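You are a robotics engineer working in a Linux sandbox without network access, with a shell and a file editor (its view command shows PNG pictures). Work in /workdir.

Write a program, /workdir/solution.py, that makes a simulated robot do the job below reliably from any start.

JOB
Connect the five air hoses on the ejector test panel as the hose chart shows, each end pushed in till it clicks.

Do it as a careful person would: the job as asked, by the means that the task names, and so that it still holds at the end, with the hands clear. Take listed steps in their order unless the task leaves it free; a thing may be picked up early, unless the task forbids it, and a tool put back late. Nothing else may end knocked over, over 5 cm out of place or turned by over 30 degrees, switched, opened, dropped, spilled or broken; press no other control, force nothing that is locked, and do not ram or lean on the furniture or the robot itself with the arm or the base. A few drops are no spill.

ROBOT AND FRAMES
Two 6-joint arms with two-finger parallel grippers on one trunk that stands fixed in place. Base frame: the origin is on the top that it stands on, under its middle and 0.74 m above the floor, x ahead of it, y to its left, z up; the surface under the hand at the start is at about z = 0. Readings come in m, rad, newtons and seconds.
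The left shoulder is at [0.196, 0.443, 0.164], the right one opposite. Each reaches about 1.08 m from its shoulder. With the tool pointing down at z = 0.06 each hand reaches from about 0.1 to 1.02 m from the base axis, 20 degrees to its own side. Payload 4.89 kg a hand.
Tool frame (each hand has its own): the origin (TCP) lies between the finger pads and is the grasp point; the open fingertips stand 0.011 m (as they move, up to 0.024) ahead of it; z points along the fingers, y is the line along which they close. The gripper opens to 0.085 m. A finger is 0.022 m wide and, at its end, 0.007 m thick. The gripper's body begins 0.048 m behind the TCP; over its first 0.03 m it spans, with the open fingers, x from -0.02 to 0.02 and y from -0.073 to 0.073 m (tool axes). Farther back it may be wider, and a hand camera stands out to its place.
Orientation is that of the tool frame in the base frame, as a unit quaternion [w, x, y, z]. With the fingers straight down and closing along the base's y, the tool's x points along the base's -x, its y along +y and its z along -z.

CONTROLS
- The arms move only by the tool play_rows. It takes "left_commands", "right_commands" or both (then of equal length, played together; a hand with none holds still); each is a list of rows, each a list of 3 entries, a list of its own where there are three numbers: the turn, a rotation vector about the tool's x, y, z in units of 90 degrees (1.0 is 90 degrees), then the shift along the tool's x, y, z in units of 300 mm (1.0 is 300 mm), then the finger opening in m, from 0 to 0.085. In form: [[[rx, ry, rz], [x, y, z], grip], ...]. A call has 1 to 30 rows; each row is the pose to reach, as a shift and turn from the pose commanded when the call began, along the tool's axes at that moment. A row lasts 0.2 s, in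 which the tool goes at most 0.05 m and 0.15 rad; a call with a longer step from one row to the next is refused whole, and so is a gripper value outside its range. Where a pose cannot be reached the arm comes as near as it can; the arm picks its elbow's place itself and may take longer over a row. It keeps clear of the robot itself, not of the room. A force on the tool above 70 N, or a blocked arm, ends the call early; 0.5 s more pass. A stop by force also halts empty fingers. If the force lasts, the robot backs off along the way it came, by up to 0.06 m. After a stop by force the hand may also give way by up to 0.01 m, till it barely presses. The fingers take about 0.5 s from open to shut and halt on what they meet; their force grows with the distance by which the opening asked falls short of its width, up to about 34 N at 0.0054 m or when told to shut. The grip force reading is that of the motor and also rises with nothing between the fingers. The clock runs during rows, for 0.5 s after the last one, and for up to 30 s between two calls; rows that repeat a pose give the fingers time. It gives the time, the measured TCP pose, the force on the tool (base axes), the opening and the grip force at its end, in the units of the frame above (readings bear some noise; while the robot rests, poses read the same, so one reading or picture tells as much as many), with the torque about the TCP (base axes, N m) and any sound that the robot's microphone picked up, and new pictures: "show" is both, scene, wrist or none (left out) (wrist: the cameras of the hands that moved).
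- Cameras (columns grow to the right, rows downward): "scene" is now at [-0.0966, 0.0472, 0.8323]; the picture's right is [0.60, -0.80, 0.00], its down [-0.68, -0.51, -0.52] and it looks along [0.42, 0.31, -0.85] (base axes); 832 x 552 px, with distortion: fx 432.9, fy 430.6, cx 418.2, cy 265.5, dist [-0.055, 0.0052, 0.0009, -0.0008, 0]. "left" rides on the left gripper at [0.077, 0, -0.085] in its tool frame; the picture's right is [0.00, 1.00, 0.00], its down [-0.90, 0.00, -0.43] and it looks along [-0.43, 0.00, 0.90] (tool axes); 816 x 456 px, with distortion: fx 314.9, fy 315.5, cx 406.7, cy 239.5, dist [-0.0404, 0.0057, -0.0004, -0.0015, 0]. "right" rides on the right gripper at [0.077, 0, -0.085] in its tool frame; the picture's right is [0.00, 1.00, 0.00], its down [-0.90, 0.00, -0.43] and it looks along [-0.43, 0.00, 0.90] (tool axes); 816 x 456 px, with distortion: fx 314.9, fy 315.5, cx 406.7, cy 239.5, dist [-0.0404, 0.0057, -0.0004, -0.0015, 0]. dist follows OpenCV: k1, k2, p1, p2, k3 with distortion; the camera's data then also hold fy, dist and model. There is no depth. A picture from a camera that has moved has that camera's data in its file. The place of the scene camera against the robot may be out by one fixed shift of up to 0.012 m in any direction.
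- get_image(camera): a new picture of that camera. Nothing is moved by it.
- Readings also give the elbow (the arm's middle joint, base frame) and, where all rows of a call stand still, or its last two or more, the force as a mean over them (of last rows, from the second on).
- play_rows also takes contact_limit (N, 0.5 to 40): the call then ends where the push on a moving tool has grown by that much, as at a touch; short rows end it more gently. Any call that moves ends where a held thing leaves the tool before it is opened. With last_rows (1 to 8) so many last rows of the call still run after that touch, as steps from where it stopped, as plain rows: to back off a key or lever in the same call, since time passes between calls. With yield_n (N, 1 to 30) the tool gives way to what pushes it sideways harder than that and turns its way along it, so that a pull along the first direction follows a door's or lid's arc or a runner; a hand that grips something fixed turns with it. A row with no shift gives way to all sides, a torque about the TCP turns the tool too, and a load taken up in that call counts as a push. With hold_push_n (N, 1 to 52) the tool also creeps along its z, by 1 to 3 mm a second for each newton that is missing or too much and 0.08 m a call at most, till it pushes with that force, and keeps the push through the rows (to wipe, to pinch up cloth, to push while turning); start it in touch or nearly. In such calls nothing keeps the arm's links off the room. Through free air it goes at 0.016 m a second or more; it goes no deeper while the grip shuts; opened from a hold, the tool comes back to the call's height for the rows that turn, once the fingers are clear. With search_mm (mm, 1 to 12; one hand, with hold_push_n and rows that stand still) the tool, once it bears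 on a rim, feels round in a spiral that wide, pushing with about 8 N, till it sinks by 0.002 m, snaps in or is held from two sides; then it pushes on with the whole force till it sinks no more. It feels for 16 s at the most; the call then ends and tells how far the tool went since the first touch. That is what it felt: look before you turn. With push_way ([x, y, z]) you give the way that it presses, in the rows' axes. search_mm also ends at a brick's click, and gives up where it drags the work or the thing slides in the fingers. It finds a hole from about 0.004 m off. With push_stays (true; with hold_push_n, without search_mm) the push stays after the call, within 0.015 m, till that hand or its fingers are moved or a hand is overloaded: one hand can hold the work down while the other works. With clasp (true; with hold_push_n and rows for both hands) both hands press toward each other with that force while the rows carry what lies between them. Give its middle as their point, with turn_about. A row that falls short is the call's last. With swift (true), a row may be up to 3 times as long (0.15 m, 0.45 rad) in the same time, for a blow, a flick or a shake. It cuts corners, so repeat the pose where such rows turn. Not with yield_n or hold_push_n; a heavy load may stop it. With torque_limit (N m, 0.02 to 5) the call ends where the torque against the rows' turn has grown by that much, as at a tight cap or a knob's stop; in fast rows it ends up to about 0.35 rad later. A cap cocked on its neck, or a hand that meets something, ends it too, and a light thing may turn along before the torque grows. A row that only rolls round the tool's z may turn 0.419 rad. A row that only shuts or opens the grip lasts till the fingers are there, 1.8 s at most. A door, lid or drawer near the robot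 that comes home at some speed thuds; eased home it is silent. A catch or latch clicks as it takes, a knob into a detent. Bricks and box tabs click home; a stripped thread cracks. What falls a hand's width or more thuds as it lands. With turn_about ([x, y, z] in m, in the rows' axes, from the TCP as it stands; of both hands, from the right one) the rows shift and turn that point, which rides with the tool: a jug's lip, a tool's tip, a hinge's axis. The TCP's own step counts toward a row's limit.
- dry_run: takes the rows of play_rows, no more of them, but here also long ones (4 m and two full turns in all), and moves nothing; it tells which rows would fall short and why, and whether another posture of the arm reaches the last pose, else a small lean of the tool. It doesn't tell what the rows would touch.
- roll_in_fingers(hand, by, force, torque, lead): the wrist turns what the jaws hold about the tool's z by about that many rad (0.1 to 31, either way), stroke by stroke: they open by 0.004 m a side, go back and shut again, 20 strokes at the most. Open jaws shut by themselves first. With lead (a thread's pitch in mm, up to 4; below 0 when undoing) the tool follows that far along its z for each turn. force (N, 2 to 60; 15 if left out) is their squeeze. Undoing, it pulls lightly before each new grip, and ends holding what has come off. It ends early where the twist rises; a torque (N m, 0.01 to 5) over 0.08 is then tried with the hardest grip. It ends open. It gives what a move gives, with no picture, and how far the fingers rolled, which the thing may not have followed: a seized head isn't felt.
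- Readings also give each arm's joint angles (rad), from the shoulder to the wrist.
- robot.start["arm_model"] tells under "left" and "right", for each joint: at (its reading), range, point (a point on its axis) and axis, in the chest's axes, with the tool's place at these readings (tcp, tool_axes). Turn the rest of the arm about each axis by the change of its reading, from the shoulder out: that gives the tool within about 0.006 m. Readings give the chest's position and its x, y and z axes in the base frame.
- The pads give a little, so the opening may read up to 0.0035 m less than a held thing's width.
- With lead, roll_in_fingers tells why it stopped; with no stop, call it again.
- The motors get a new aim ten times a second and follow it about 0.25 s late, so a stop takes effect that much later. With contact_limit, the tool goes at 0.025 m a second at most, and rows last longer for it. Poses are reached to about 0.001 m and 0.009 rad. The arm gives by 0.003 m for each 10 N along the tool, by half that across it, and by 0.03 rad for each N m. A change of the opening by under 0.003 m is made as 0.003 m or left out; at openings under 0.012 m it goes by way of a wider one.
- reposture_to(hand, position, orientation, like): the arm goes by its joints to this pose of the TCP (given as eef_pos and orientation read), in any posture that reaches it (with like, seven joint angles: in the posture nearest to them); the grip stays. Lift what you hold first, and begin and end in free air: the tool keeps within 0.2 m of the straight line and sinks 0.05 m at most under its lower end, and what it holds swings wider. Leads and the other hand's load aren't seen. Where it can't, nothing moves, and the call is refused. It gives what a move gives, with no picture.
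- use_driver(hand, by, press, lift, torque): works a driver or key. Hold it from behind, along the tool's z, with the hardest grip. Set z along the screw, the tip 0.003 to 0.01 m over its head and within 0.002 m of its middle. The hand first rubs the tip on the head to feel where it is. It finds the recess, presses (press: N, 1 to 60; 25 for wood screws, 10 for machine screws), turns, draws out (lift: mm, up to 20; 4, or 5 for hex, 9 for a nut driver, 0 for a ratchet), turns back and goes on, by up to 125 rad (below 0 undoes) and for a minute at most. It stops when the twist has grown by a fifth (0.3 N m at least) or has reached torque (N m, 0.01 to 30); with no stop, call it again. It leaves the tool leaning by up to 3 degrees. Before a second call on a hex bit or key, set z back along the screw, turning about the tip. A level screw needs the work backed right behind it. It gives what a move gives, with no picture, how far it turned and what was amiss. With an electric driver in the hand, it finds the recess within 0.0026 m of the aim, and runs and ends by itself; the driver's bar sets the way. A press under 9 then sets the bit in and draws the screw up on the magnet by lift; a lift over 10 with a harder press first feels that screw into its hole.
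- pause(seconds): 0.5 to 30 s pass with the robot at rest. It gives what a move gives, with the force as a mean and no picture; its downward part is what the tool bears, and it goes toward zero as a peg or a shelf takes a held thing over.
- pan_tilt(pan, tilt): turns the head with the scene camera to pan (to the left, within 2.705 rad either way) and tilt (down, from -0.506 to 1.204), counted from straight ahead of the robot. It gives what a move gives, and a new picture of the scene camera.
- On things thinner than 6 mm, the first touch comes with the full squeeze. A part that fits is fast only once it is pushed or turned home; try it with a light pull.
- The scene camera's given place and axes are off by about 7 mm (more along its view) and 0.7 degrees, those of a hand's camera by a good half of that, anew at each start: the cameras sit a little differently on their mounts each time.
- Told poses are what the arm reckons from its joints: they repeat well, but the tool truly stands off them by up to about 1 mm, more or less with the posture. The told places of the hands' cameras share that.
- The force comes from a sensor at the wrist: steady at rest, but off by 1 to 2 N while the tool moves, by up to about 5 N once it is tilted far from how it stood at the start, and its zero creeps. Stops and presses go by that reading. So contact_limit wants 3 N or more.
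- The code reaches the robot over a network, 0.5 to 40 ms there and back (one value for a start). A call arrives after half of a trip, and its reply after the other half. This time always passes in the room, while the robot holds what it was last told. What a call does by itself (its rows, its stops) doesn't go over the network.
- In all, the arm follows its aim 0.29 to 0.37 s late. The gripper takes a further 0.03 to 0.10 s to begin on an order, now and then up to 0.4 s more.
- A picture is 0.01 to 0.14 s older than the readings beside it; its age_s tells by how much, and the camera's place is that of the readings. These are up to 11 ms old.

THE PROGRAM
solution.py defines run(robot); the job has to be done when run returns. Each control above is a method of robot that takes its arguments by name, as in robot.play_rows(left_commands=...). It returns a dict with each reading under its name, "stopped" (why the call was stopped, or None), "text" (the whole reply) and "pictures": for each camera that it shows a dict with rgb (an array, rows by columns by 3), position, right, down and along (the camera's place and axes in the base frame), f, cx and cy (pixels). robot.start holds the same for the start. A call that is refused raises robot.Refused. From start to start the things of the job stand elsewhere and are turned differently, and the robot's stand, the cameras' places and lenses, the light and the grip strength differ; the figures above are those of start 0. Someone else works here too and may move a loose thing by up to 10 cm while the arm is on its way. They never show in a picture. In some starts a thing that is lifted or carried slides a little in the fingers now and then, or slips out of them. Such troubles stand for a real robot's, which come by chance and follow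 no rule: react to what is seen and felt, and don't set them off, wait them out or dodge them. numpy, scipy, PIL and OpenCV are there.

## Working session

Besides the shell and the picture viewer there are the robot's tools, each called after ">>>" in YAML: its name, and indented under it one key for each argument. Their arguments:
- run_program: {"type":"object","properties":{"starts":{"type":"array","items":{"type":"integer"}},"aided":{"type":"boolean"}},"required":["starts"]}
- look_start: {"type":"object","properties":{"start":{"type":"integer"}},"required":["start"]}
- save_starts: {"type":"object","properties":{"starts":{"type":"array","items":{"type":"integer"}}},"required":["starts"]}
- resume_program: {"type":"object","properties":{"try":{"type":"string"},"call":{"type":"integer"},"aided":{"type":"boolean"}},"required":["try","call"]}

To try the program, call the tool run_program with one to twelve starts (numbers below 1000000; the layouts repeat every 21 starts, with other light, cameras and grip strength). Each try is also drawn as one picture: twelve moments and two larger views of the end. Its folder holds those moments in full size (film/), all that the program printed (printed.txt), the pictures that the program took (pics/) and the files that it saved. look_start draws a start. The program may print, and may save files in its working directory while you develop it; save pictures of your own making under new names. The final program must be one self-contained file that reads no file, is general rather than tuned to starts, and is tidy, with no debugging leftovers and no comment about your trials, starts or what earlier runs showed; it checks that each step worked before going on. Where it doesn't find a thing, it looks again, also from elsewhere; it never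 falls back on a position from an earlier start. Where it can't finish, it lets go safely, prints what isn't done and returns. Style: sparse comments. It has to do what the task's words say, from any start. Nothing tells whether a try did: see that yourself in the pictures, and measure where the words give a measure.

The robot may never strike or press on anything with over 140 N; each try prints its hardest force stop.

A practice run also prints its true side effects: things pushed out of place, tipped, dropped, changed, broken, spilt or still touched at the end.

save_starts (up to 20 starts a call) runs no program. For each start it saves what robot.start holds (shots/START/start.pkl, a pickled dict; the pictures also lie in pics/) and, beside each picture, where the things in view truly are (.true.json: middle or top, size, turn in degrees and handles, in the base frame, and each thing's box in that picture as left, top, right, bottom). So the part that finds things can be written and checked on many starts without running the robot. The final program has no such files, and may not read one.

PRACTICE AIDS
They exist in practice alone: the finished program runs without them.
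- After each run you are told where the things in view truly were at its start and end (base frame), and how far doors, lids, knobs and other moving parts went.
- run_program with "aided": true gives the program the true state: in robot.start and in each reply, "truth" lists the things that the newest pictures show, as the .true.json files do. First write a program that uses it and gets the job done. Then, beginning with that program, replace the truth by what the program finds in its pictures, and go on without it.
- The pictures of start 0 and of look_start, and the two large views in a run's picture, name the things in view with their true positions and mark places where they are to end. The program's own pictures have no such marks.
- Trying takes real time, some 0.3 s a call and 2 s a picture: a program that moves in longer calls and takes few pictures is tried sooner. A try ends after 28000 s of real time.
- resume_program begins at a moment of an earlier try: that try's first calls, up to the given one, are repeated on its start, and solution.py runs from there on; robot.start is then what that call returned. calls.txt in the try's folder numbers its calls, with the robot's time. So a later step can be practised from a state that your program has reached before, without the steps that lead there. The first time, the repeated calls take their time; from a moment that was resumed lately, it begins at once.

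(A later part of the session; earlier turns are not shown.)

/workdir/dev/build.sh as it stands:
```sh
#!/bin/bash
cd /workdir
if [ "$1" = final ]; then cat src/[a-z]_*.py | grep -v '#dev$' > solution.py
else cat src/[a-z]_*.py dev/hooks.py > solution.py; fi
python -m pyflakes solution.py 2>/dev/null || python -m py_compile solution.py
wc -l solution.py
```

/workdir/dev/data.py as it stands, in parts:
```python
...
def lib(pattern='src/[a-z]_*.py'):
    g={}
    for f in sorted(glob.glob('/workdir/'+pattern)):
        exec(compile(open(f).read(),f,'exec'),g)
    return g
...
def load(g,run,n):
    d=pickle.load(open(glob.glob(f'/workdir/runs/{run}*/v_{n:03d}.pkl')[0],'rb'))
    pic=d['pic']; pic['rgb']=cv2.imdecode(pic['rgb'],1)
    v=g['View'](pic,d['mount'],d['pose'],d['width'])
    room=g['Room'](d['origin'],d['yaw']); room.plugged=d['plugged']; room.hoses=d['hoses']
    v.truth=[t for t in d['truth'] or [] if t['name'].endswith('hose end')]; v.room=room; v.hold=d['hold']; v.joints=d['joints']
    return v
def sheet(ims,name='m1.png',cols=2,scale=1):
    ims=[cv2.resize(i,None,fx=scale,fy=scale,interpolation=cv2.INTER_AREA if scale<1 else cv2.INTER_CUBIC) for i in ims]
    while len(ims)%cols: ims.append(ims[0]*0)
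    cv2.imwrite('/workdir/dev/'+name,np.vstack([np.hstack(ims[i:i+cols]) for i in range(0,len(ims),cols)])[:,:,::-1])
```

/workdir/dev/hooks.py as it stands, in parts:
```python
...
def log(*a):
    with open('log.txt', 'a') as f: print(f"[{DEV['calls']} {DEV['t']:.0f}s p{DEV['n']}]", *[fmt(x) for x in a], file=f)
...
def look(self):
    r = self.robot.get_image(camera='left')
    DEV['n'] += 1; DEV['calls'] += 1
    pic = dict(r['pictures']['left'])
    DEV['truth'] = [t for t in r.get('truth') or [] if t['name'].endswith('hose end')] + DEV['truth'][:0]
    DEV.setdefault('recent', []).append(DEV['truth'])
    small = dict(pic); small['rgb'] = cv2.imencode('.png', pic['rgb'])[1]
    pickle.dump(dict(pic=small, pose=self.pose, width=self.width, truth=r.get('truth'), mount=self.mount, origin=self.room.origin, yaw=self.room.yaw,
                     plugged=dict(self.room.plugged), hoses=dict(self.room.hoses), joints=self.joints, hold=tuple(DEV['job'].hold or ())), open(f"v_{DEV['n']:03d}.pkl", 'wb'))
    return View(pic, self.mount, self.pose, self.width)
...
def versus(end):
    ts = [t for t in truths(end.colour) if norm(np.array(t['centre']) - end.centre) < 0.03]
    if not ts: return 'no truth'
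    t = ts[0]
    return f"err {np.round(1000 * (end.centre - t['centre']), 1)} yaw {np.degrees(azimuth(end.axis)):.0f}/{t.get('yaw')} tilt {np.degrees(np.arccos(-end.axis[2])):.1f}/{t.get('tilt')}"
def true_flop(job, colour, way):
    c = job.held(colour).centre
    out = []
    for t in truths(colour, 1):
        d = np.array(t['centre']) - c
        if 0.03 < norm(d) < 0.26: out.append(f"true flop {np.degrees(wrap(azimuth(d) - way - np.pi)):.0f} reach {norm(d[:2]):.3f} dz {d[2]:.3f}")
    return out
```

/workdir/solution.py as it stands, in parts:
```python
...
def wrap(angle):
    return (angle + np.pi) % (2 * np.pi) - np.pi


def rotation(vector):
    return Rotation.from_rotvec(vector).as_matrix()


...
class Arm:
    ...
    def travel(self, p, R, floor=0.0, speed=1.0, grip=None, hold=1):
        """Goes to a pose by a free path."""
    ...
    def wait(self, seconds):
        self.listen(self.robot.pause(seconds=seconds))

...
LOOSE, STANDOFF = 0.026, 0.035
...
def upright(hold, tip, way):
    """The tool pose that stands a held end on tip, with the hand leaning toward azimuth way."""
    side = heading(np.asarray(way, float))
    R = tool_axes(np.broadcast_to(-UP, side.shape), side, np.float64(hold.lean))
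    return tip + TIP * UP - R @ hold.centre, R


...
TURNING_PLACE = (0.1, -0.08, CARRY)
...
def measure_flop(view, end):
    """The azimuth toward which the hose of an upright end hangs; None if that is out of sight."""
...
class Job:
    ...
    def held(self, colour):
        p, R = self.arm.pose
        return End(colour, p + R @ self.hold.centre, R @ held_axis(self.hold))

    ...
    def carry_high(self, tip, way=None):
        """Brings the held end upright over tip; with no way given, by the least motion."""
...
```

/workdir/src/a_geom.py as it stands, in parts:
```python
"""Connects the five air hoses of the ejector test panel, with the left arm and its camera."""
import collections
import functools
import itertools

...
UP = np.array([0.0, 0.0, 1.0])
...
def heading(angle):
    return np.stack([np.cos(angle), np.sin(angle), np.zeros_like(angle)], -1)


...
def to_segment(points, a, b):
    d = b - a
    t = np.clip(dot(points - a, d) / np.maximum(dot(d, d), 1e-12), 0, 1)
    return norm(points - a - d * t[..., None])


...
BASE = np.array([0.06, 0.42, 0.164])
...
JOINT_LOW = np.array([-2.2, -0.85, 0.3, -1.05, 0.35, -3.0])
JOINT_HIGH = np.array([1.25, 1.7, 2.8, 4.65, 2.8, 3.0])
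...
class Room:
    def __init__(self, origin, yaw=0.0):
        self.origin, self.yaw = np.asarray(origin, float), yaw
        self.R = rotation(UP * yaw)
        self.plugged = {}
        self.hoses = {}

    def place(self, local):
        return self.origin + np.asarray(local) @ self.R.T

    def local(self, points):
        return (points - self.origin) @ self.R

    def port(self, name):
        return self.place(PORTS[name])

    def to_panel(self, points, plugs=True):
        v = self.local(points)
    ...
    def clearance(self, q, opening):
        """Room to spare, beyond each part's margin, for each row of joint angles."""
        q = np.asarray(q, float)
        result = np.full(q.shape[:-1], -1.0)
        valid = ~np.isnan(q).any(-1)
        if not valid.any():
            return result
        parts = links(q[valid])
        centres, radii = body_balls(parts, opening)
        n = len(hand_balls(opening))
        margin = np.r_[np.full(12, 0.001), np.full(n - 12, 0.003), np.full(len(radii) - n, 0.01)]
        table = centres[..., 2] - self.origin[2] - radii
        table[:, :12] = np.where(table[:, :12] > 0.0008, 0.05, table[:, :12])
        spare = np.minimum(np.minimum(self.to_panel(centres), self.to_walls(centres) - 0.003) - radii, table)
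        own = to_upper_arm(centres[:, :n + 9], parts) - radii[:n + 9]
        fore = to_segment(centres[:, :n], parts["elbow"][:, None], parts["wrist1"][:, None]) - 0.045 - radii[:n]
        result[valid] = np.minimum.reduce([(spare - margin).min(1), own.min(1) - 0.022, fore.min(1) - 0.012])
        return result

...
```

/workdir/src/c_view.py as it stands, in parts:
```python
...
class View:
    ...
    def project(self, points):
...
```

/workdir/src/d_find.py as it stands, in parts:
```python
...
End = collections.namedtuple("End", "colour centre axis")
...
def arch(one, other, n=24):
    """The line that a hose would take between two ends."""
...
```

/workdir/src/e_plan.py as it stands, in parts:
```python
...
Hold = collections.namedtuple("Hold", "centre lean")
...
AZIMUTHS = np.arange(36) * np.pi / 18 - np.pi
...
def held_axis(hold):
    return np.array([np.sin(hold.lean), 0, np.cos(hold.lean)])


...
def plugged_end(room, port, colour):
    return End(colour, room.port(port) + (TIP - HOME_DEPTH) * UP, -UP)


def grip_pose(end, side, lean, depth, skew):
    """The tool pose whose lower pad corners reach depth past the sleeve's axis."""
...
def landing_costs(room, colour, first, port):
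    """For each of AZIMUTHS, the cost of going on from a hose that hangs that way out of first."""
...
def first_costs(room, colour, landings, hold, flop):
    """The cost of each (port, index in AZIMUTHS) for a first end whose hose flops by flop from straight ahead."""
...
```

View /workdir/dev/m1.png

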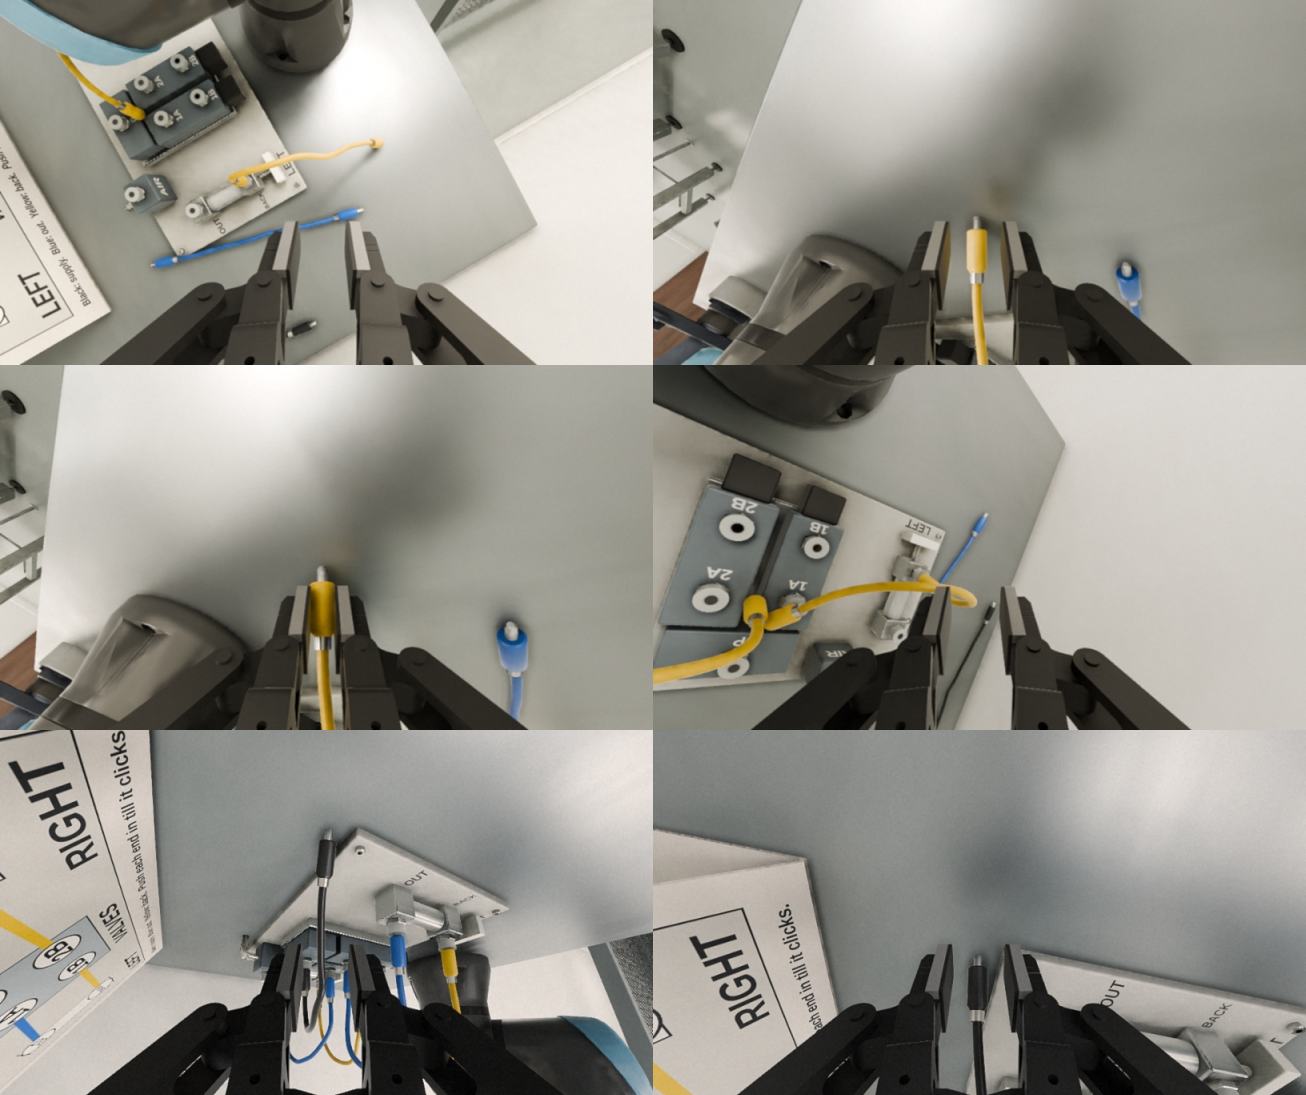

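```bash
cd /workdir && grep "stopped in row" runs/017_start9/log.txt | tail -c 60; python - <<'EOF'
p='src/a_geom.py'; s=open(p).read()
s=s.replace('''        self.hoses = {}

    def place(''','''        self.hoses = {}
        self.swing_limit = JOINT_LOW[0]

    def with_hose(self, points):
        """The same room, in which the shoulder may not swing into a hose that will lie along points."""
        first_joint = np.arange(JOINT_LOW[0], JOINT_HIGH[0], 0.02)
        gap = to_segment(points, BASE, BASE + 0.158 * heading(-first_joint[:, None] - np.pi / 2)).min(1)
        room = copy.copy(self)
        room.swing_limit = first_joint[gap < 0.045].max(initial=self.swing_limit)
        return room

    def place(''')
s=s.replace("import collections\n","import collections\nimport copy\n")
s=s.replace("        valid = ~np.isnan(q).any(-1)\n","        valid = ~np.isnan(q).any(-1) & (q[..., 0] >= self.swing_limit)\n")
open(p,'w').write(s)
EOF
cd dev; cat > t16.py <<'EOF'
from data import *
g=lib('src/[a-e]_*.py'); globals().update(g)
np.set_printoptions(precision=1,suppress=True,linewidth=250)
hold=Hold(grip_pose(End('y',np.zeros(3),np.array([1.,0,0])),UP,0.61,0.0057,0.0)[2],0.61)
W={'LY':('yellow',('1B','LEFT BACK')),'RY':('yellow',('2B','RIGHT BACK')),'LB':('blue',('1A','LEFT OUT')),'RB':('blue',('2A','RIGHT OUT')),'K':('black',('P','AIR'))}
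P=[[0.37,0.403,0],[0.37,0.353,0],[0.37,0.453,0],[0.32,0.453,0]]
for P in [P[int(k)] for k in sys.argv[1]]:
 for order in sys.argv[2:]:
  room=Room(P); print(P,order)
  for key in order.split(','):
    colour,pair=W[key]
    arc=arch(plugged_end(room,pair[0],colour),plugged_end(room,pair[1],colour),60)
    room=room.with_hose(arc)
    L={a:landing_costs(room,colour,a,b) for a,b in (pair,pair[::-1])}
    out=[]
    for f in range(-90,91,20):
        c=first_costs(room,colour,L,hold,np.radians(f)); b=min(c,key=c.get) if c else None
        out.append('%4.1f/%s/%4d'%(c[b],b[0][:1]+b[0][-1:],np.degrees(AZIMUTHS[b[1]])) if b else '   -   ')
    print('%2s'%key,'%4d'%np.degrees(-room.swing_limit),' '.join(out))
    room.plugged[pair[0]]=room.plugged[pair[1]]=colour; room.hoses[pair[0]]=arc
EOF
export OMP_NUM_THREADS=1; (python t16.py 03 LY,RY,LB,RB,K LY,LB,K,RY,RB > /tmp/a.txt &  python t16.py 12 LY,RY,LB,RB,K LY,LB,K,RY,RB > /tmp/b.txt; wait); cat /tmp/a.txt /tmp/b.txt
```

```text
 line, as far along as the tool got) [0.429  0.2383 0.0411]
[0.37, 0.403, 0] LY,RY,LB,RB,K
LY  126  0.6/1B/   0  0.6/1B/ -20  0.6/1B/ -40  0.6/1B/ -60  0.6/1B/ -80  0.9/1B/ -90  1.8/1B/ -90  3.4/LK/ 130  1.1/LK/ 130  1.0/LK/ 119
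RY  126  0.8/2B/-100  1.2/RK/-110  1.2/RK/-130  1.4/RK/-140  3.6/RK/  59  2.8/RK/  59  2.2/RK/  59  1.8/RK/  59  1.0/2B/   0  0.5/2B/   0
LB  126  0.7/1A/  -9  0.7/1A/ -30  0.7/1A/ -49  0.8/1A/ -70  2.0/1A/-100  1.5/LT/ 130  1.1/LT/ 110  1.0/LT/  90  0.9/LT/  70  0.9/1A/  70
RB  126  1.3/2A/ -70  1.5/RT/-100  1.5/RT/-120  2.1/RT/-120  2.9/RT/  80  2.4/RT/  80  2.1/RT/  80  1.7/RT/  80  1.6/RT/  80  1.3/2A/   0
 K  126  0.5/PP/ -40  0.5/PP/ -60  0.8/PP/ -70  1.9/PP/ -90  2.7/AR/ 110  2.0/AR/  99  0.9/AR/  80  0.8/AR/  59  1.4/PP/  59  1.3/AR/   9
[0.37, 0.403, 0] LY,LB,K,RY,RB
LY  126  0.6/1B/   0  0.6/1B/ -20  0.6/1B/ -40  0.6/1B/ -60  0.6/1B/ -80  0.9/1B/ -90  1.8/1B/ -90  3.4/LK/ 130  1.1/LK/ 130  1.0/LK/ 119
LB  126  0.7/1A/ -80  0.7/1A/-100  0.7/1A/ -49  0.7/1A/ -70  0.7/1A/ -90  1.2/LT/ 130  0.7/LT/ 110  0.8/LT/  99  0.7/LT/  70  0.9/1A/  70
 K  126  0.5/PP/ -40  0.5/PP/ -60  0.5/PP/ -80  0.5/PP/-100  0.5/PP/-120  1.0/PP/-120  0.8/AR/  80  0.6/AR/  59  1.3/PP/  59  1.0/AR/   9
RY  126  1.5/2B/-100  1.6/RK/-110  1.6/RK/-130  1.7/RK/-140  4.3/RK/-140  3.7/RK/  59  3.0/RK/  59  2.6/RK/  59  2.0/2B/  -9  1.2/2B/ -20
RB  126  2.7/2A/-100  2.8/RT/ -90  2.8/RT/-110  3.0/RT/-120  4.0/RT/-130  4.6/RT/  59  4.2/RT/  59  3.8/RT/  59  3.4/RT/  59  3.2/RT/  59
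[0.32, 0.453, 0] LY,RY,LB,RB,K
LY  100  2.3/LK/ -20  2.8/LK/ -20  3.4/LK/ -20  4.0/LK/ -20  4.6/LK/  20  4.6/LK/   0  4.9/LK/ -20  8.0/LK/ 110  3.5/LK/ 110  1.2/LK/ 110
RY   51  1.2/RK/-100  1.2/RK/-120  1.7/RK/-120  5.9/RK/-120  9.5/2B/ -40  8.5/RK/  39  5.2/RK/  39  3.2/RK/  39  2.6/RK/  39  2.2/RK/  39
LB   51  0.9/1A/ -60  1.1/1A/ -70  2.2/1A/ -70  5.1/1A/ -80  7.0/LT/ -49  7.2/LT/ -49  8.8/LT/ -49 11.7/LT/ -49  8.4/1A/  30  3.5/1A/  30
RB   51  1.0/RT/ -60  1.0/RT/ -80  1.0/RT/-100  1.0/RT/-120  1.7/RT/-120  3.2/RT/  59  2.7/RT/  49  2.2/RT/  49  1.8/RT/  49  1.0/2A/   9
 K   51  3.9/AR/   0  3.9/AR/ -20  3.9/AR/ -40  3.9/AR/ -60  3.9/AR/ -80  4.8/AR/ -90  9.1/AR/ -90  4.0/PP/  59  1.5/AR/  30  0.8/AR/  20
[0.32, 0.453, 0] LY,LB,K,RY,RB
LY  100  2.3/LK/ -20  2.8/LK/ -20  3.4/LK/ -20  4.0/LK/ -20  4.6/LK/  20  4.6/LK/   0  4.9/LK/ -20  8.0/LK/ 110  3.5/LK/ 110  1.2/LK/ 110
LB  100  0.7/1A/ -80  0.7/1A/ -30  0.7/1A/ -49  0.7/1A/ -70  1.4/1A/ -80  1.4/LT/ 119  0.8/LT/ 110  0.8/LT/  99  1.1/LT/  90  1.3/LT/ 110
 K  100  0.5/PP/ -40  0.5/PP/ -60  0.5/PP/ -80  0.5/PP/-100  1.0/PP/-100  1.6/AR/  90  0.8/AR/  80  0.7/AR/  70  0.9/AR/  30  0.6/AR/  20
RY   51  1.6/RK/-100  1.6/RK/-120  2.1/RK/-120  6.4/RK/-120  9.5/2B/ -40  9.3/RK/  39  5.9/RK/  39  3.9/RK/  39  3.1/RK/  39  2.7/RK/  39
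RB   51  2.5/RT/ -60  2.5/RT/ -80  2.5/RT/-100  2.5/RT/-120  3.3/RT/-120  5.2/RT/  59  4.6/RT/  59  4.1/RT/  49  3.6/RT/  49  3.3/RT/  49
[0.37, 0.353, 0] LY,RY,LB,RB,K
LY  126  0.8/1B/  -9  0.8/1B/ -30  0.8/1B/ -49  0.8/1B/ -70  0.8/1B/ -90  0.9/1B/-100  1.6/1B/-110  3.6/1B/-110  5.1/1B/ -20  1.6/LK/  99
RY  126  0.8/2B/-100  0.8/2B/-120  1.3/RK/-130  1.5/RK/-150  2.0/RK/-160  2.2/RK/ -49  2.2/RK/ -70  1.4/2B/  -9  0.6/2B/  -9  0.6/2B/ -30
LB  126  0.7/1A/  -9  0.7/1A/ -30  0.7/1A/ -49  0.8/1A/ -70  2.0/1A/-100  1.8/LT/ 119  0.9/LT/ 110  1.0/LT/  99  1.0/LT/  80  1.0/1A/  70
RB  126  1.3/2A/ -70  1.5/RT/ -90  1.5/RT/-110  1.7/RT/-120  2.8/RT/  90  2.5/RT/  90  2.2/RT/  90  1.9/RT/  90  1.8/RT/  80  1.8/RT/  70
 K  126  0.5/PP/ -40  0.5/PP/ -60  0.8/PP/ -70  1.9/PP/ -90  2.7/AR/ 110  2.0/AR/  99  0.9/AR/  80  0.8/AR/  59  0.9/AR/  49  1.3/AR/   9
[0.37, 0.353, 0] LY,LB,K,RY,RB
LY  126  0.8/1B/  -9  0.8/1B/ -30  0.8/1B/ -49  0.8/1B/ -70  0.8/1B/ -90  0.9/1B/-100  1.6/1B/-110  3.6/1B/-110  5.1/1B/ -20  1.6/LK/  99
LB  126  0.7/1A/  -9  0.7/1A/ -30  0.7/1A/ -49  0.7/1A/ -70  0.7/1A/ -90  0.9/1A/-110  0.8/LT/ 110  0.8/LT/  99  0.8/LT/  80  0.9/LT/  59
 K  126  0.5/PP/ -40  0.5/PP/ -60  0.5/PP/ -80  0.5/PP/-100  0.5/PP/-120  0.6/PP/-130  0.8/AR/  80  0.7/AR/  59  0.7/AR/  49  1.0/AR/   9
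RY  126  1.2/2B/-110  1.6/2B/-120  1.6/RK/-130  1.8/RK/-150  2.3/RK/-160  2.3/RK/ -40  2.3/RK/ -60  2.1/2B/  -9  0.8/2B/ -20  0.6/2B/ -30
RB  126  2.7/2A/-100  2.8/RT/ -90  2.8/RT/-110  3.0/RT/-120  4.0/RT/-130  4.3/RT/  90  3.9/RT/  90  3.6/RT/  90  3.4/RT/  59  3.2/RT/  59
[0.37, 0.453, 0] LY,RY,LB,RB,K
LY  126  0.5/1B/   0  0.5/1B/ -20  0.5/1B/ -40  0.5/1B/ -60  0.5/1B/ -80  0.5/1B/ -70  0.6/1B/ -80  1.1/LK/ 150  1.1/LK/ 140  1.1/LK/ 119
RY  126  0.9/2B/ -90  1.1/RK/-110  1.4/RK/-120  4.5/RK/-120  5.9/RK/  49  3.1/RK/  49  2.4/RK/  49  1.9/RK/  49  1.2/2B/  20  0.8/2B/   9
LB  126  0.7/1A/  -9  0.7/1A/ -30  0.7/1A/ -49  0.8/1A/ -70  2.8/1A/ -80  1.8/LT/ 130  1.2/LT/ 110  1.0/LT/  90  0.9/LT/  80  0.9/1A/  70
RB  126  1.3/2A/ -70  1.5/RT/-100  1.5/RT/-120  2.0/RT/-120  2.9/RT/-120  2.6/RT/  70  2.1/RT/  70  1.8/RT/  70  1.5/RT/  70  0.7/2A/   9
 K  126  0.5/PP/ -40  0.5/PP/ -60  0.8/PP/ -70  1.9/PP/ -90  2.6/AR/ 110  1.9/AR/  99  0.9/AR/  80  0.8/AR/  59  1.3/PP/  59  0.8/AR/  20
[0.37, 0.453, 0] LY,LB,K,RY,RB
LY  126  0.5/1B/   0  0.5/1B/ -20  0.5/1B/ -40  0.5/1B/ -60  0.5/1B/ -80  0.5/1B/ -70  0.6/1B/ -80  1.1/LK/ 150  1.1/LK/ 140  1.1/LK/ 119
LB  126  0.7/1A/  -9  0.7/1A/ -30  0.7/1A/ -49  0.7/1A/ -70  0.7/1A/ -90  1.2/LT/ 130  0.7/LT/ 110  0.8/LT/  99  0.8/LT/  80  0.9/1A/  70
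 K  126  0.5/PP/ -40  0.5/PP/ -60  0.5/PP/ -80  0.5/PP/-100  0.6/PP/-110  1.7/AR/  90  0.8/AR/  80  0.6/AR/  59  1.3/PP/  59  0.6/AR/  20
RY  126  1.6/RK/ -90  1.6/RK/-110  1.8/RK/-120  5.0/RK/-120  7.0/RK/  49  4.1/RK/  49  3.3/RK/  39  2.7/RK/  39  2.3/RK/  39  1.9/2B/ -20
RB  126  2.5/RT/ -60  2.5/RT/ -80  2.5/RT/-100  2.5/RT/-120  3.1/RT/-130  4.8/RT/  59  4.2/RT/  59  3.8/RT/  59  3.5/RT/  59  3.2/RT/  59
```

```bash
cd /workdir && for r in 016_start2 017_start4 017_start6; do grep -B3 " seat " runs/$r/log.txt | grep "held\|seat" | sed -E 's/.*yaw [-0-9]+\/([-0-9]+).*/\1/; s/.*seat (.*) way (\S+).*/\1 (way \2);/' | tr '\n' ' '; echo; grep "plan second" runs/$r/log.txt | awk 'NR%2==0{printf "%s ", $8}'; echo; done
```

```text
39 1B (way -50.0000); -30 LEFT BACK (way 100.0000); -31 RIGHT BACK (way 60.0000); 114 2B (way -0.0000); 11 1A (way -70.0000); -99 LEFT OUT (way 70.0000); 162 RIGHT OUT (way 80.0000); 58 2A (way 0.0000); -58 AIR (way 60.0000); 130 P (way -50.0000); 
90.1991 -109.3003 39.0792 -36.6197 -54.4649 
79 1B (way -10.0000); -68 LEFT BACK (way 100.0000); 151 RIGHT BACK (way 60.0000); 1 2B (way 0.0000); 49 1A (way -30.0000); -43 LEFT OUT (way 100.0000); -30 RIGHT OUT (way 60.0000); -119 2A (way -0.0000); -176 AIR (way 90.0000); -172 P (way -40.0000); 
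92.6887 -87.8486 89.6095 -42.9207 -83.0422 
60 1B (way -30.0000); -51 LEFT BACK (way 100.0000); 117 RIGHT BACK (way 60.0000); 53 2B (way -0.0000); 47 1A (way -30.0000); -67 LEFT OUT (way 80.0000); 158 RIGHT OUT (way 80.0000); 36 2A (way -0.0000); -16 P (way 60.0000); -154 AIR (way 10.0000); 
89.7904 -65.9997 81.9662 -45.9776 -47.0221 
```

```bash
cd /workdir && cat > dev/resume.py <<'EOF'
# usage: resume.py RUN VIEW snippet.py   -> solution.py with the job's state restored
import sys,glob,pickle,base64,subprocess
run,n,snip=sys.argv[1:4]
d=pickle.load(open(glob.glob(f'/workdir/runs/{run}*/v_{int(n):03d}.pkl')[0],'rb'))
st={k:d.get(k) for k in ('mount','origin','yaw','plugged','hoses','hold','limit')}
subprocess.run(['/workdir/dev/build.sh'])
open('/workdir/solution.py','a').write(f'''
import base64
STATE = pickle.loads(base64.b64decode("{base64.b64encode(pickle.dumps(st)).decode()}"))
def run(robot):
    job = Job(robot); arm = job.arm
    arm.room = room = Room(STATE['origin'], STATE['yaw']); arm.mount = STATE['mount']
    room.plugged, room.hoses = STATE['plugged'], STATE['hoses']
    if STATE['limit'] is not None: room.swing_limit = STATE['limit']
    if STATE['hold']: job.hold = Hold(*STATE['hold'])
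    arm.grip = 0 if arm.width < 0.015 else LOOSE
'''+''.join('    '+l for l in open(snip)))
EOF
cat > /tmp/steer.py <<'EOF'
colour = COLOUR
spot = room.place(TURNING_PLACE) + 0.04 * UP
way = job.carry_high(spot, 0.0)
def show(tag):
    out = measure_flop(arm.look(), job.held(colour))
    print(tag, out and round(np.degrees(wrap(out - way - np.pi))), true_flop(job, colour, way)[:1], versus(job.held(colour))[-14:])
show('begin')
for f, tilt in ((1.6, 0.5), (-1.6, 0.5), (0, 0.5), (1.6, 0.9), (-1.6, 0.9), (0.8, 0.7), (-0.8, 0.7)):
    p, R = upright(job.hold, spot, way)
    T = rotation(tilt * heading(np.float64(way + np.pi + f + np.pi / 2)))
    ok = arm.travel(spot + T @ (p - spot), T @ R, 0.25, speed=0.7, hold=4)
    arm.travel(p, R, 0.25, speed=0.7, hold=5)
    show(f'{np.degrees(f):.0f} by {tilt} {ok}')
    if f == 1.6:
        arm.wait(8); show('   later')
EOF
sed -i "s/plugged=dict(self.room.plugged)/limit=self.room.swing_limit, plugged=dict(self.room.plugged)/" dev/hooks.py
grep " flop " runs/017_start4/log.txt runs/017_start20/log.txt | grep -v blob | grep "now None" | cut -c1-130; grep STEP runs/017_start4/log.txt | grep False
sed 's/COLOUR/"yellow"/' /tmp/steer.py > /tmp/s.py; python dev/resume.py 017_start20 36 /tmp/s.py
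```

```text
runs/017_start4/log.txt:[34 78s p13]   flop 0.7079 -79.4380 (true flop -77 reach 0.162 dz -0.054) err [-0.3  1.4  0.1] yaw 161/29.
runs/017_start4/log.txt:[137 270s p39]   flop -1.0457 30.0879 (true flop 30 reach 0.172 dz -0.032) err [ 0.2 -0.4 -0.2] yaw -27/-1
runs/017_start4/log.txt:[239 454s p62]   flop 0.3211 -71.5998 (true flop -69 reach 0.175 dz -0.042) err [-0.3  0.4 -0.2] yaw -31/-
runs/017_start4/log.txt:[345 644s p88]   flop 0.0998 75.7207 (true flop 74 reach 0.171 dz -0.046) err [ 0.4 -0.6 -0.8] yaw -178/20
runs/017_start4/log.txt:[446 833s p111]   flop 3.0098 -97.5530 (true flop 24 reach 0.174 dz -0.035) err [ 0.1 -1.   1.1] yaw -76/-
runs/017_start20/log.txt:[34 70s p13]   flop 0.4031 -66.9020 (true flop -64 reach 0.174 dz -0.040) err [-0.1  0.   0.1] yaw -169/-
runs/017_start20/log.txt:[134 243s p36]   flop -2.0102 -35.1735 (true flop 9 reach 0.175 dz -0.031) err [-0.   0.7 -0.3] yaw -154/
[11 21s p5] STEP yellow 2B RIGHT BACK False
[109 198s p28] STEP yellow 2B RIGHT BACK False
[216 396s p54] STEP blue 2A RIGHT OUT False
[315 570s p77] STEP blue 2A RIGHT OUT False
[422 768s p103] STEP black P AIR False
1536 solution.py
```

>>> resume_program:
  try: "017_start20"
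  call: 134
  aided: true

```text
start 20: the program crashed; ended at 243 s after 1 calls; force stops 0; side effects: hose yellow one b end0 is still touched; hose yellow two b is still touched; picture: runs/018_start20/film.png
truly, at the start (base frame, m): black hose middle [0.4, 0.782, 0.004]; black hose end middle [0.267, 0.799, 0.007], turned -96.0 degrees; black hose end middle [0.534, 0.771, 0.007], turned -96.0 degrees; blue hose middle [0.26, 0.657, 0.007]; blue hose end middle [0.131, 0.692, 0.006], turned -104.0 degrees; blue hose end middle [0.39, 0.621, 0.012], turned -107.0 degrees; yellow hose middle [0.361, 0.713, 0.004]; yellow hose end middle [0.23, 0.744, 0.006], turned -100.0 degrees; yellow hose end middle [0.491, 0.68, 0.006], turned -107.0 degrees; blue hose middle [0.361, 0.138, 0.004]; blue hose end middle [0.229, 0.162, 0.006], turned -99.0 degrees; blue hose end middle [0.494, 0.12, 0.006], turned -99.0 degrees; yellow hose middle [0.306, 0.231, 0.004]; yellow hose end middle [0.173, 0.213, 0.007], turned -81.0 degrees; yellow hose end middle [0.438, 0.254, 0.007], turned -81.0 degrees; yellow cloth middle [0.294, -0.137, 0.021], its own corners [[0.333, -0.096, 0.055], [0.243, -0.061, 0.03], [0.244, -0.195, 0.005], [0.333, -0.23, 0.014]], 29% lying open
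truly, at the end (base frame, m): black hose middle [0.4, 0.782, 0.004]; black hose end middle [0.534, 0.771, 0.007], turned -96.0 degrees; yellow hose middle [0.442, 0.299, 0.393]; yellow hose end middle [0.419, 0.374, 0.35], turned 177.0 degrees; yellow hose end middle [0.476, 0.209, 0.319], turned -143.0 degrees; blue hose middle [0.361, 0.138, 0.004]; blue hose end middle [0.229, 0.162, 0.006], turned -99.0 degrees; blue hose end middle [0.494, 0.12, 0.006], turned -99.0 degrees; yellow hose middle [0.23, 0.371, 0.136]; yellow hose end middle [0.225, 0.317, 0.064], turned -9.0 degrees; hose chart middle [0.597, 0.435, 0.133], turned -90.0 degrees; yellow cloth middle [0.294, -0.137, 0.021], its own corners [[0.333, -0.096, 0.055], [0.243, -0.061, 0.03], [0.244, -0.195, 0.005], [0.333, -0.23, 0.014]], 29% lying open; laundry tray middle [0.226, -0.205, 0.015], turned -90.0 degrees
Traceback (most recent call last):
  File "solution.py", line 1553, in run
    show('begin')
    ~~~~^^^^^^^^^
  File "solution.py", line 1552, in show
    print(tag, out and round(np.degrees(wrap(out - way - np.pi))), true_flop(job, colour, way)[:1], versus(job.held(colour))[-14:])
                                             ~~~~^~~~~
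TypeError: unsupported operand type(s) for -: 'float' and 'NoneType'
```

```bash
cd /workdir && sed -i 's/way = job.carry_high(spot, 0.0)/way = job.carry_high(spot, -1.2)/' /tmp/steer.py; sed 's/COLOUR/"yellow"/' /tmp/steer.py > /tmp/s.py; python dev/resume.py 017_start20 36 /tmp/s.py
```

```text
1536 solution.py
```

>>> resume_program:
  try: "017_start20"
  call: 134
  aided: true

```text
start 20: the program ran to its end; ended at 320 s after 30 calls; force stops 0; side effects: hose yellow one b end0 is still touched; picture: runs/019_start20/film.png
truly, at the start (base frame, m): black hose middle [0.4, 0.782, 0.004]; black hose end middle [0.267, 0.799, 0.007], turned -96.0 degrees; black hose end middle [0.534, 0.771, 0.007], turned -96.0 degrees; blue hose middle [0.26, 0.657, 0.007]; blue hose end middle [0.131, 0.692, 0.006], turned -104.0 degrees; blue hose end middle [0.39, 0.621, 0.012], turned -107.0 degrees; yellow hose middle [0.361, 0.713, 0.004]; yellow hose end middle [0.23, 0.744, 0.006], turned -100.0 degrees; yellow hose end middle [0.491, 0.68, 0.006], turned -107.0 degrees; blue hose middle [0.361, 0.138, 0.004]; blue hose end middle [0.229, 0.162, 0.006], turned -99.0 degrees; blue hose end middle [0.494, 0.12, 0.006], turned -99.0 degrees; yellow hose middle [0.306, 0.231, 0.004]; yellow hose end middle [0.173, 0.213, 0.007], turned -81.0 degrees; yellow hose end middle [0.438, 0.254, 0.007], turned -81.0 degrees; yellow cloth middle [0.294, -0.137, 0.021], its own corners [[0.333, -0.096, 0.055], [0.243, -0.061, 0.03], [0.244, -0.195, 0.005], [0.333, -0.23, 0.014]], 29% lying open
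truly, at the end (base frame, m): black hose middle [0.4, 0.782, 0.004]; black hose end middle [0.267, 0.799, 0.007], turned -96.0 degrees; black hose end middle [0.534, 0.771, 0.007], turned -96.0 degrees; blue hose middle [0.26, 0.657, 0.007]; blue hose end middle [0.13, 0.691, 0.007], turned -104.0 degrees; blue hose end middle [0.39, 0.621, 0.012], turned -109.0 degrees; yellow hose middle [0.409, 0.451, 0.414]; yellow hose end middle [0.421, 0.374, 0.388], turned 8.0 degrees; yellow hose end middle [0.393, 0.536, 0.326], turned 11.0 degrees; blue hose middle [0.361, 0.138, 0.004]; blue hose end middle [0.229, 0.162, 0.006], turned -99.0 degrees; blue hose end middle [0.494, 0.12, 0.006], turned -99.0 degrees; yellow hose middle [0.229, 0.371, 0.136]; yellow hose end middle [0.225, 0.317, 0.064], turned -9.0 degrees; yellow hose end middle [0.221, 0.429, 0.069], turned -75.0 degrees; hose chart middle [0.597, 0.435, 0.133], turned -90.0 degrees
begin None [] 7.0 tilt 0.3/2
92 by 0.5 True 0 [] 7.0 tilt 0.1/1
   later -1 [] 7.0 tilt 0.1/1
-92 by 0.5 True -19 ['true flop -18 reach 0.172 dz -0.050'] 7.0 tilt 0.0/1
0 by 0.5 True -1 [] 7.0 tilt 0.3/2
92 by 0.9 True -1 [] 7.0 tilt 0.3/2
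   later -1 [] 7.0 tilt 0.3/2
-92 by 0.9 False -18 ['true flop -18 reach 0.169 dz -0.057'] 7.0 tilt 0.2/2
46 by 0.7 True -1 [] 8.0 tilt 0.1/1
-46 by 0.7 True 0 ['true flop -12 reach 0.165 dz -0.061'] 8.0 tilt 0.2/2
```

```bash
cd /workdir && python dev/resume.py 017_start4 13 /tmp/s.py
```

```text
1536 solution.py
```

>>> resume_program:
  try: "017_start4"
  call: 34
  aided: true

```text
start 4: the program ran to its end; ended at 147 s after 29 calls; force stops 0; side effects: hose yellow two b end0 is still touched; picture: runs/020_start4/film.png
truly, at the start (base frame, m): black hose middle [0.466, 0.7, 0.004]; black hose end middle [0.339, 0.744, 0.007], turned -108.0 degrees; black hose end middle [0.595, 0.662, 0.007], turned -108.0 degrees; blue hose middle [0.3, 0.664, 0.008]; blue hose end middle [0.18, 0.725, 0.007], turned 61.0 degrees; blue hose end middle [0.421, 0.606, 0.007], turned 66.0 degrees; yellow hose middle [0.312, 0.657, 0.004]; yellow hose end middle [0.178, 0.645, 0.007], turned -83.0 degrees; yellow hose end middle [0.445, 0.67, 0.007], turned -86.0 degrees; blue hose middle [0.302, 0.126, 0.004]; blue hose end middle [0.18, 0.182, 0.006], turned -114.0 degrees; blue hose end middle [0.426, 0.075, 0.006], turned -114.0 degrees; yellow hose middle [0.403, 0.15, 0.004]; yellow hose end middle [0.281, 0.205, 0.007], turned -113.0 degrees; yellow hose end middle [0.528, 0.101, 0.007], turned -113.0 degrees; yellow cloth middle [0.344, -0.187, 0.021], its own corners [[0.382, -0.146, 0.055], [0.292, -0.112, 0.03], [0.294, -0.246, 0.005], [0.382, -0.28, 0.014]], 29% lying open
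truly, at the end (base frame, m): black hose middle [0.466, 0.7, 0.004]; black hose end middle [0.339, 0.744, 0.007], turned -108.0 degrees; black hose end middle [0.595, 0.662, 0.007], turned -108.0 degrees; blue hose middle [0.3, 0.664, 0.008]; blue hose end middle [0.18, 0.725, 0.007], turned 61.0 degrees; blue hose end middle [0.421, 0.606, 0.007], turned 66.0 degrees; yellow hose middle [0.312, 0.657, 0.004]; yellow hose end middle [0.178, 0.645, 0.007], turned -83.0 degrees; yellow hose end middle [0.445, 0.67, 0.007], turned -86.0 degrees; blue hose middle [0.302, 0.126, 0.004]; blue hose end middle [0.18, 0.182, 0.006], turned -114.0 degrees; blue hose end middle [0.426, 0.075, 0.006], turned -114.0 degrees; yellow hose middle [0.469, 0.405, 0.411]; yellow hose end middle [0.471, 0.322, 0.388], turned 21.0 degrees; yellow hose end middle [0.468, 0.492, 0.323], turned -18.0 degrees; yellow cloth middle [0.344, -0.187, 0.021], its own corners [[0.382, -0.146, 0.055], [0.292, -0.112, 0.03], [0.294, -0.246, 0.005], [0.382, -0.28, 0.014]], 29% lying open
begin -80 ['true flop -76 reach 0.167 dz -0.049'] 1.0 tilt 0.3/0
92 by 0.5 True 1 ['true flop -16 reach 0.173 dz -0.041'] 1.0 tilt 0.2/1
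   later 1 ['true flop -8 reach 0.168 dz -0.050'] 1.0 tilt 0.2/1
-92 by 0.5 True -25 ['true flop -25 reach 0.163 dz -0.062'] 1.0 tilt 0.1/1
0 by 0.5 True -21 ['true flop -21 reach 0.166 dz -0.057'] 1.0 tilt 0.1/1
92 by 0.9 True 1 ['true flop -8 reach 0.161 dz -0.065'] 1.0 tilt 0.3/3
   later 1 ['true flop -12 reach 0.167 dz -0.059'] 1.0 tilt 0.3/3
-92 by 0.9 False -24 ['true flop -23 reach 0.165 dz -0.062'] 1.0 tilt 0.2/3
46 by 0.7 True 0 ['true flop -13 reach 0.165 dz -0.062'] 1.0 tilt 0.2/3
-46 by 0.7 True -20 ['true flop -20 reach 0.168 dz -0.065'] 1.0 tilt 0.0/6
```

```bash
cd /workdir/dev && cat > t17.py <<'EOF'
from data import *
g=lib('src/[a-e]_*.py'); globals().update(g)
ims=[]
def cases(runs):
    for d in sorted(sum([glob.glob(f'/workdir/runs/{r}*') for r in runs],[])):
        for blk in open(d+'/log.txt').read().split('STEP')[1:]:
            colour=blk.split()[0]
            ps=[int(m) for m in re.findall(r'p(\d+)\] +held err',blk)]
            if len(ps)==2: yield d.split('/')[-1],colour,ps
if __name__=='__main__':
  cs=list(cases(['016','017'])); rng=np.random.default_rng(1)
  pick=[c for c in cs if c[1]=='black'][::2][:10]+[cs[i] for i in rng.permutation(len(cs)) if cs[i][1]!='black'][:10]
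  for run,colour,ps in pick:
    for n in (ps[1]-1,):
        v=load(g,run,n); p,R=v.pose; h=Hold(*v.hold)
        c=v.project(p+R@(h.centre-0.006*held_axis(h))).round().astype(int)
        ims.append(v.rgb[c[1]-75:c[1]+75,c[0]-26:c[0]+26])
  sheet(ims,cols=10,scale=3)
EOF
python t17.py
```

```text
(no output)
```

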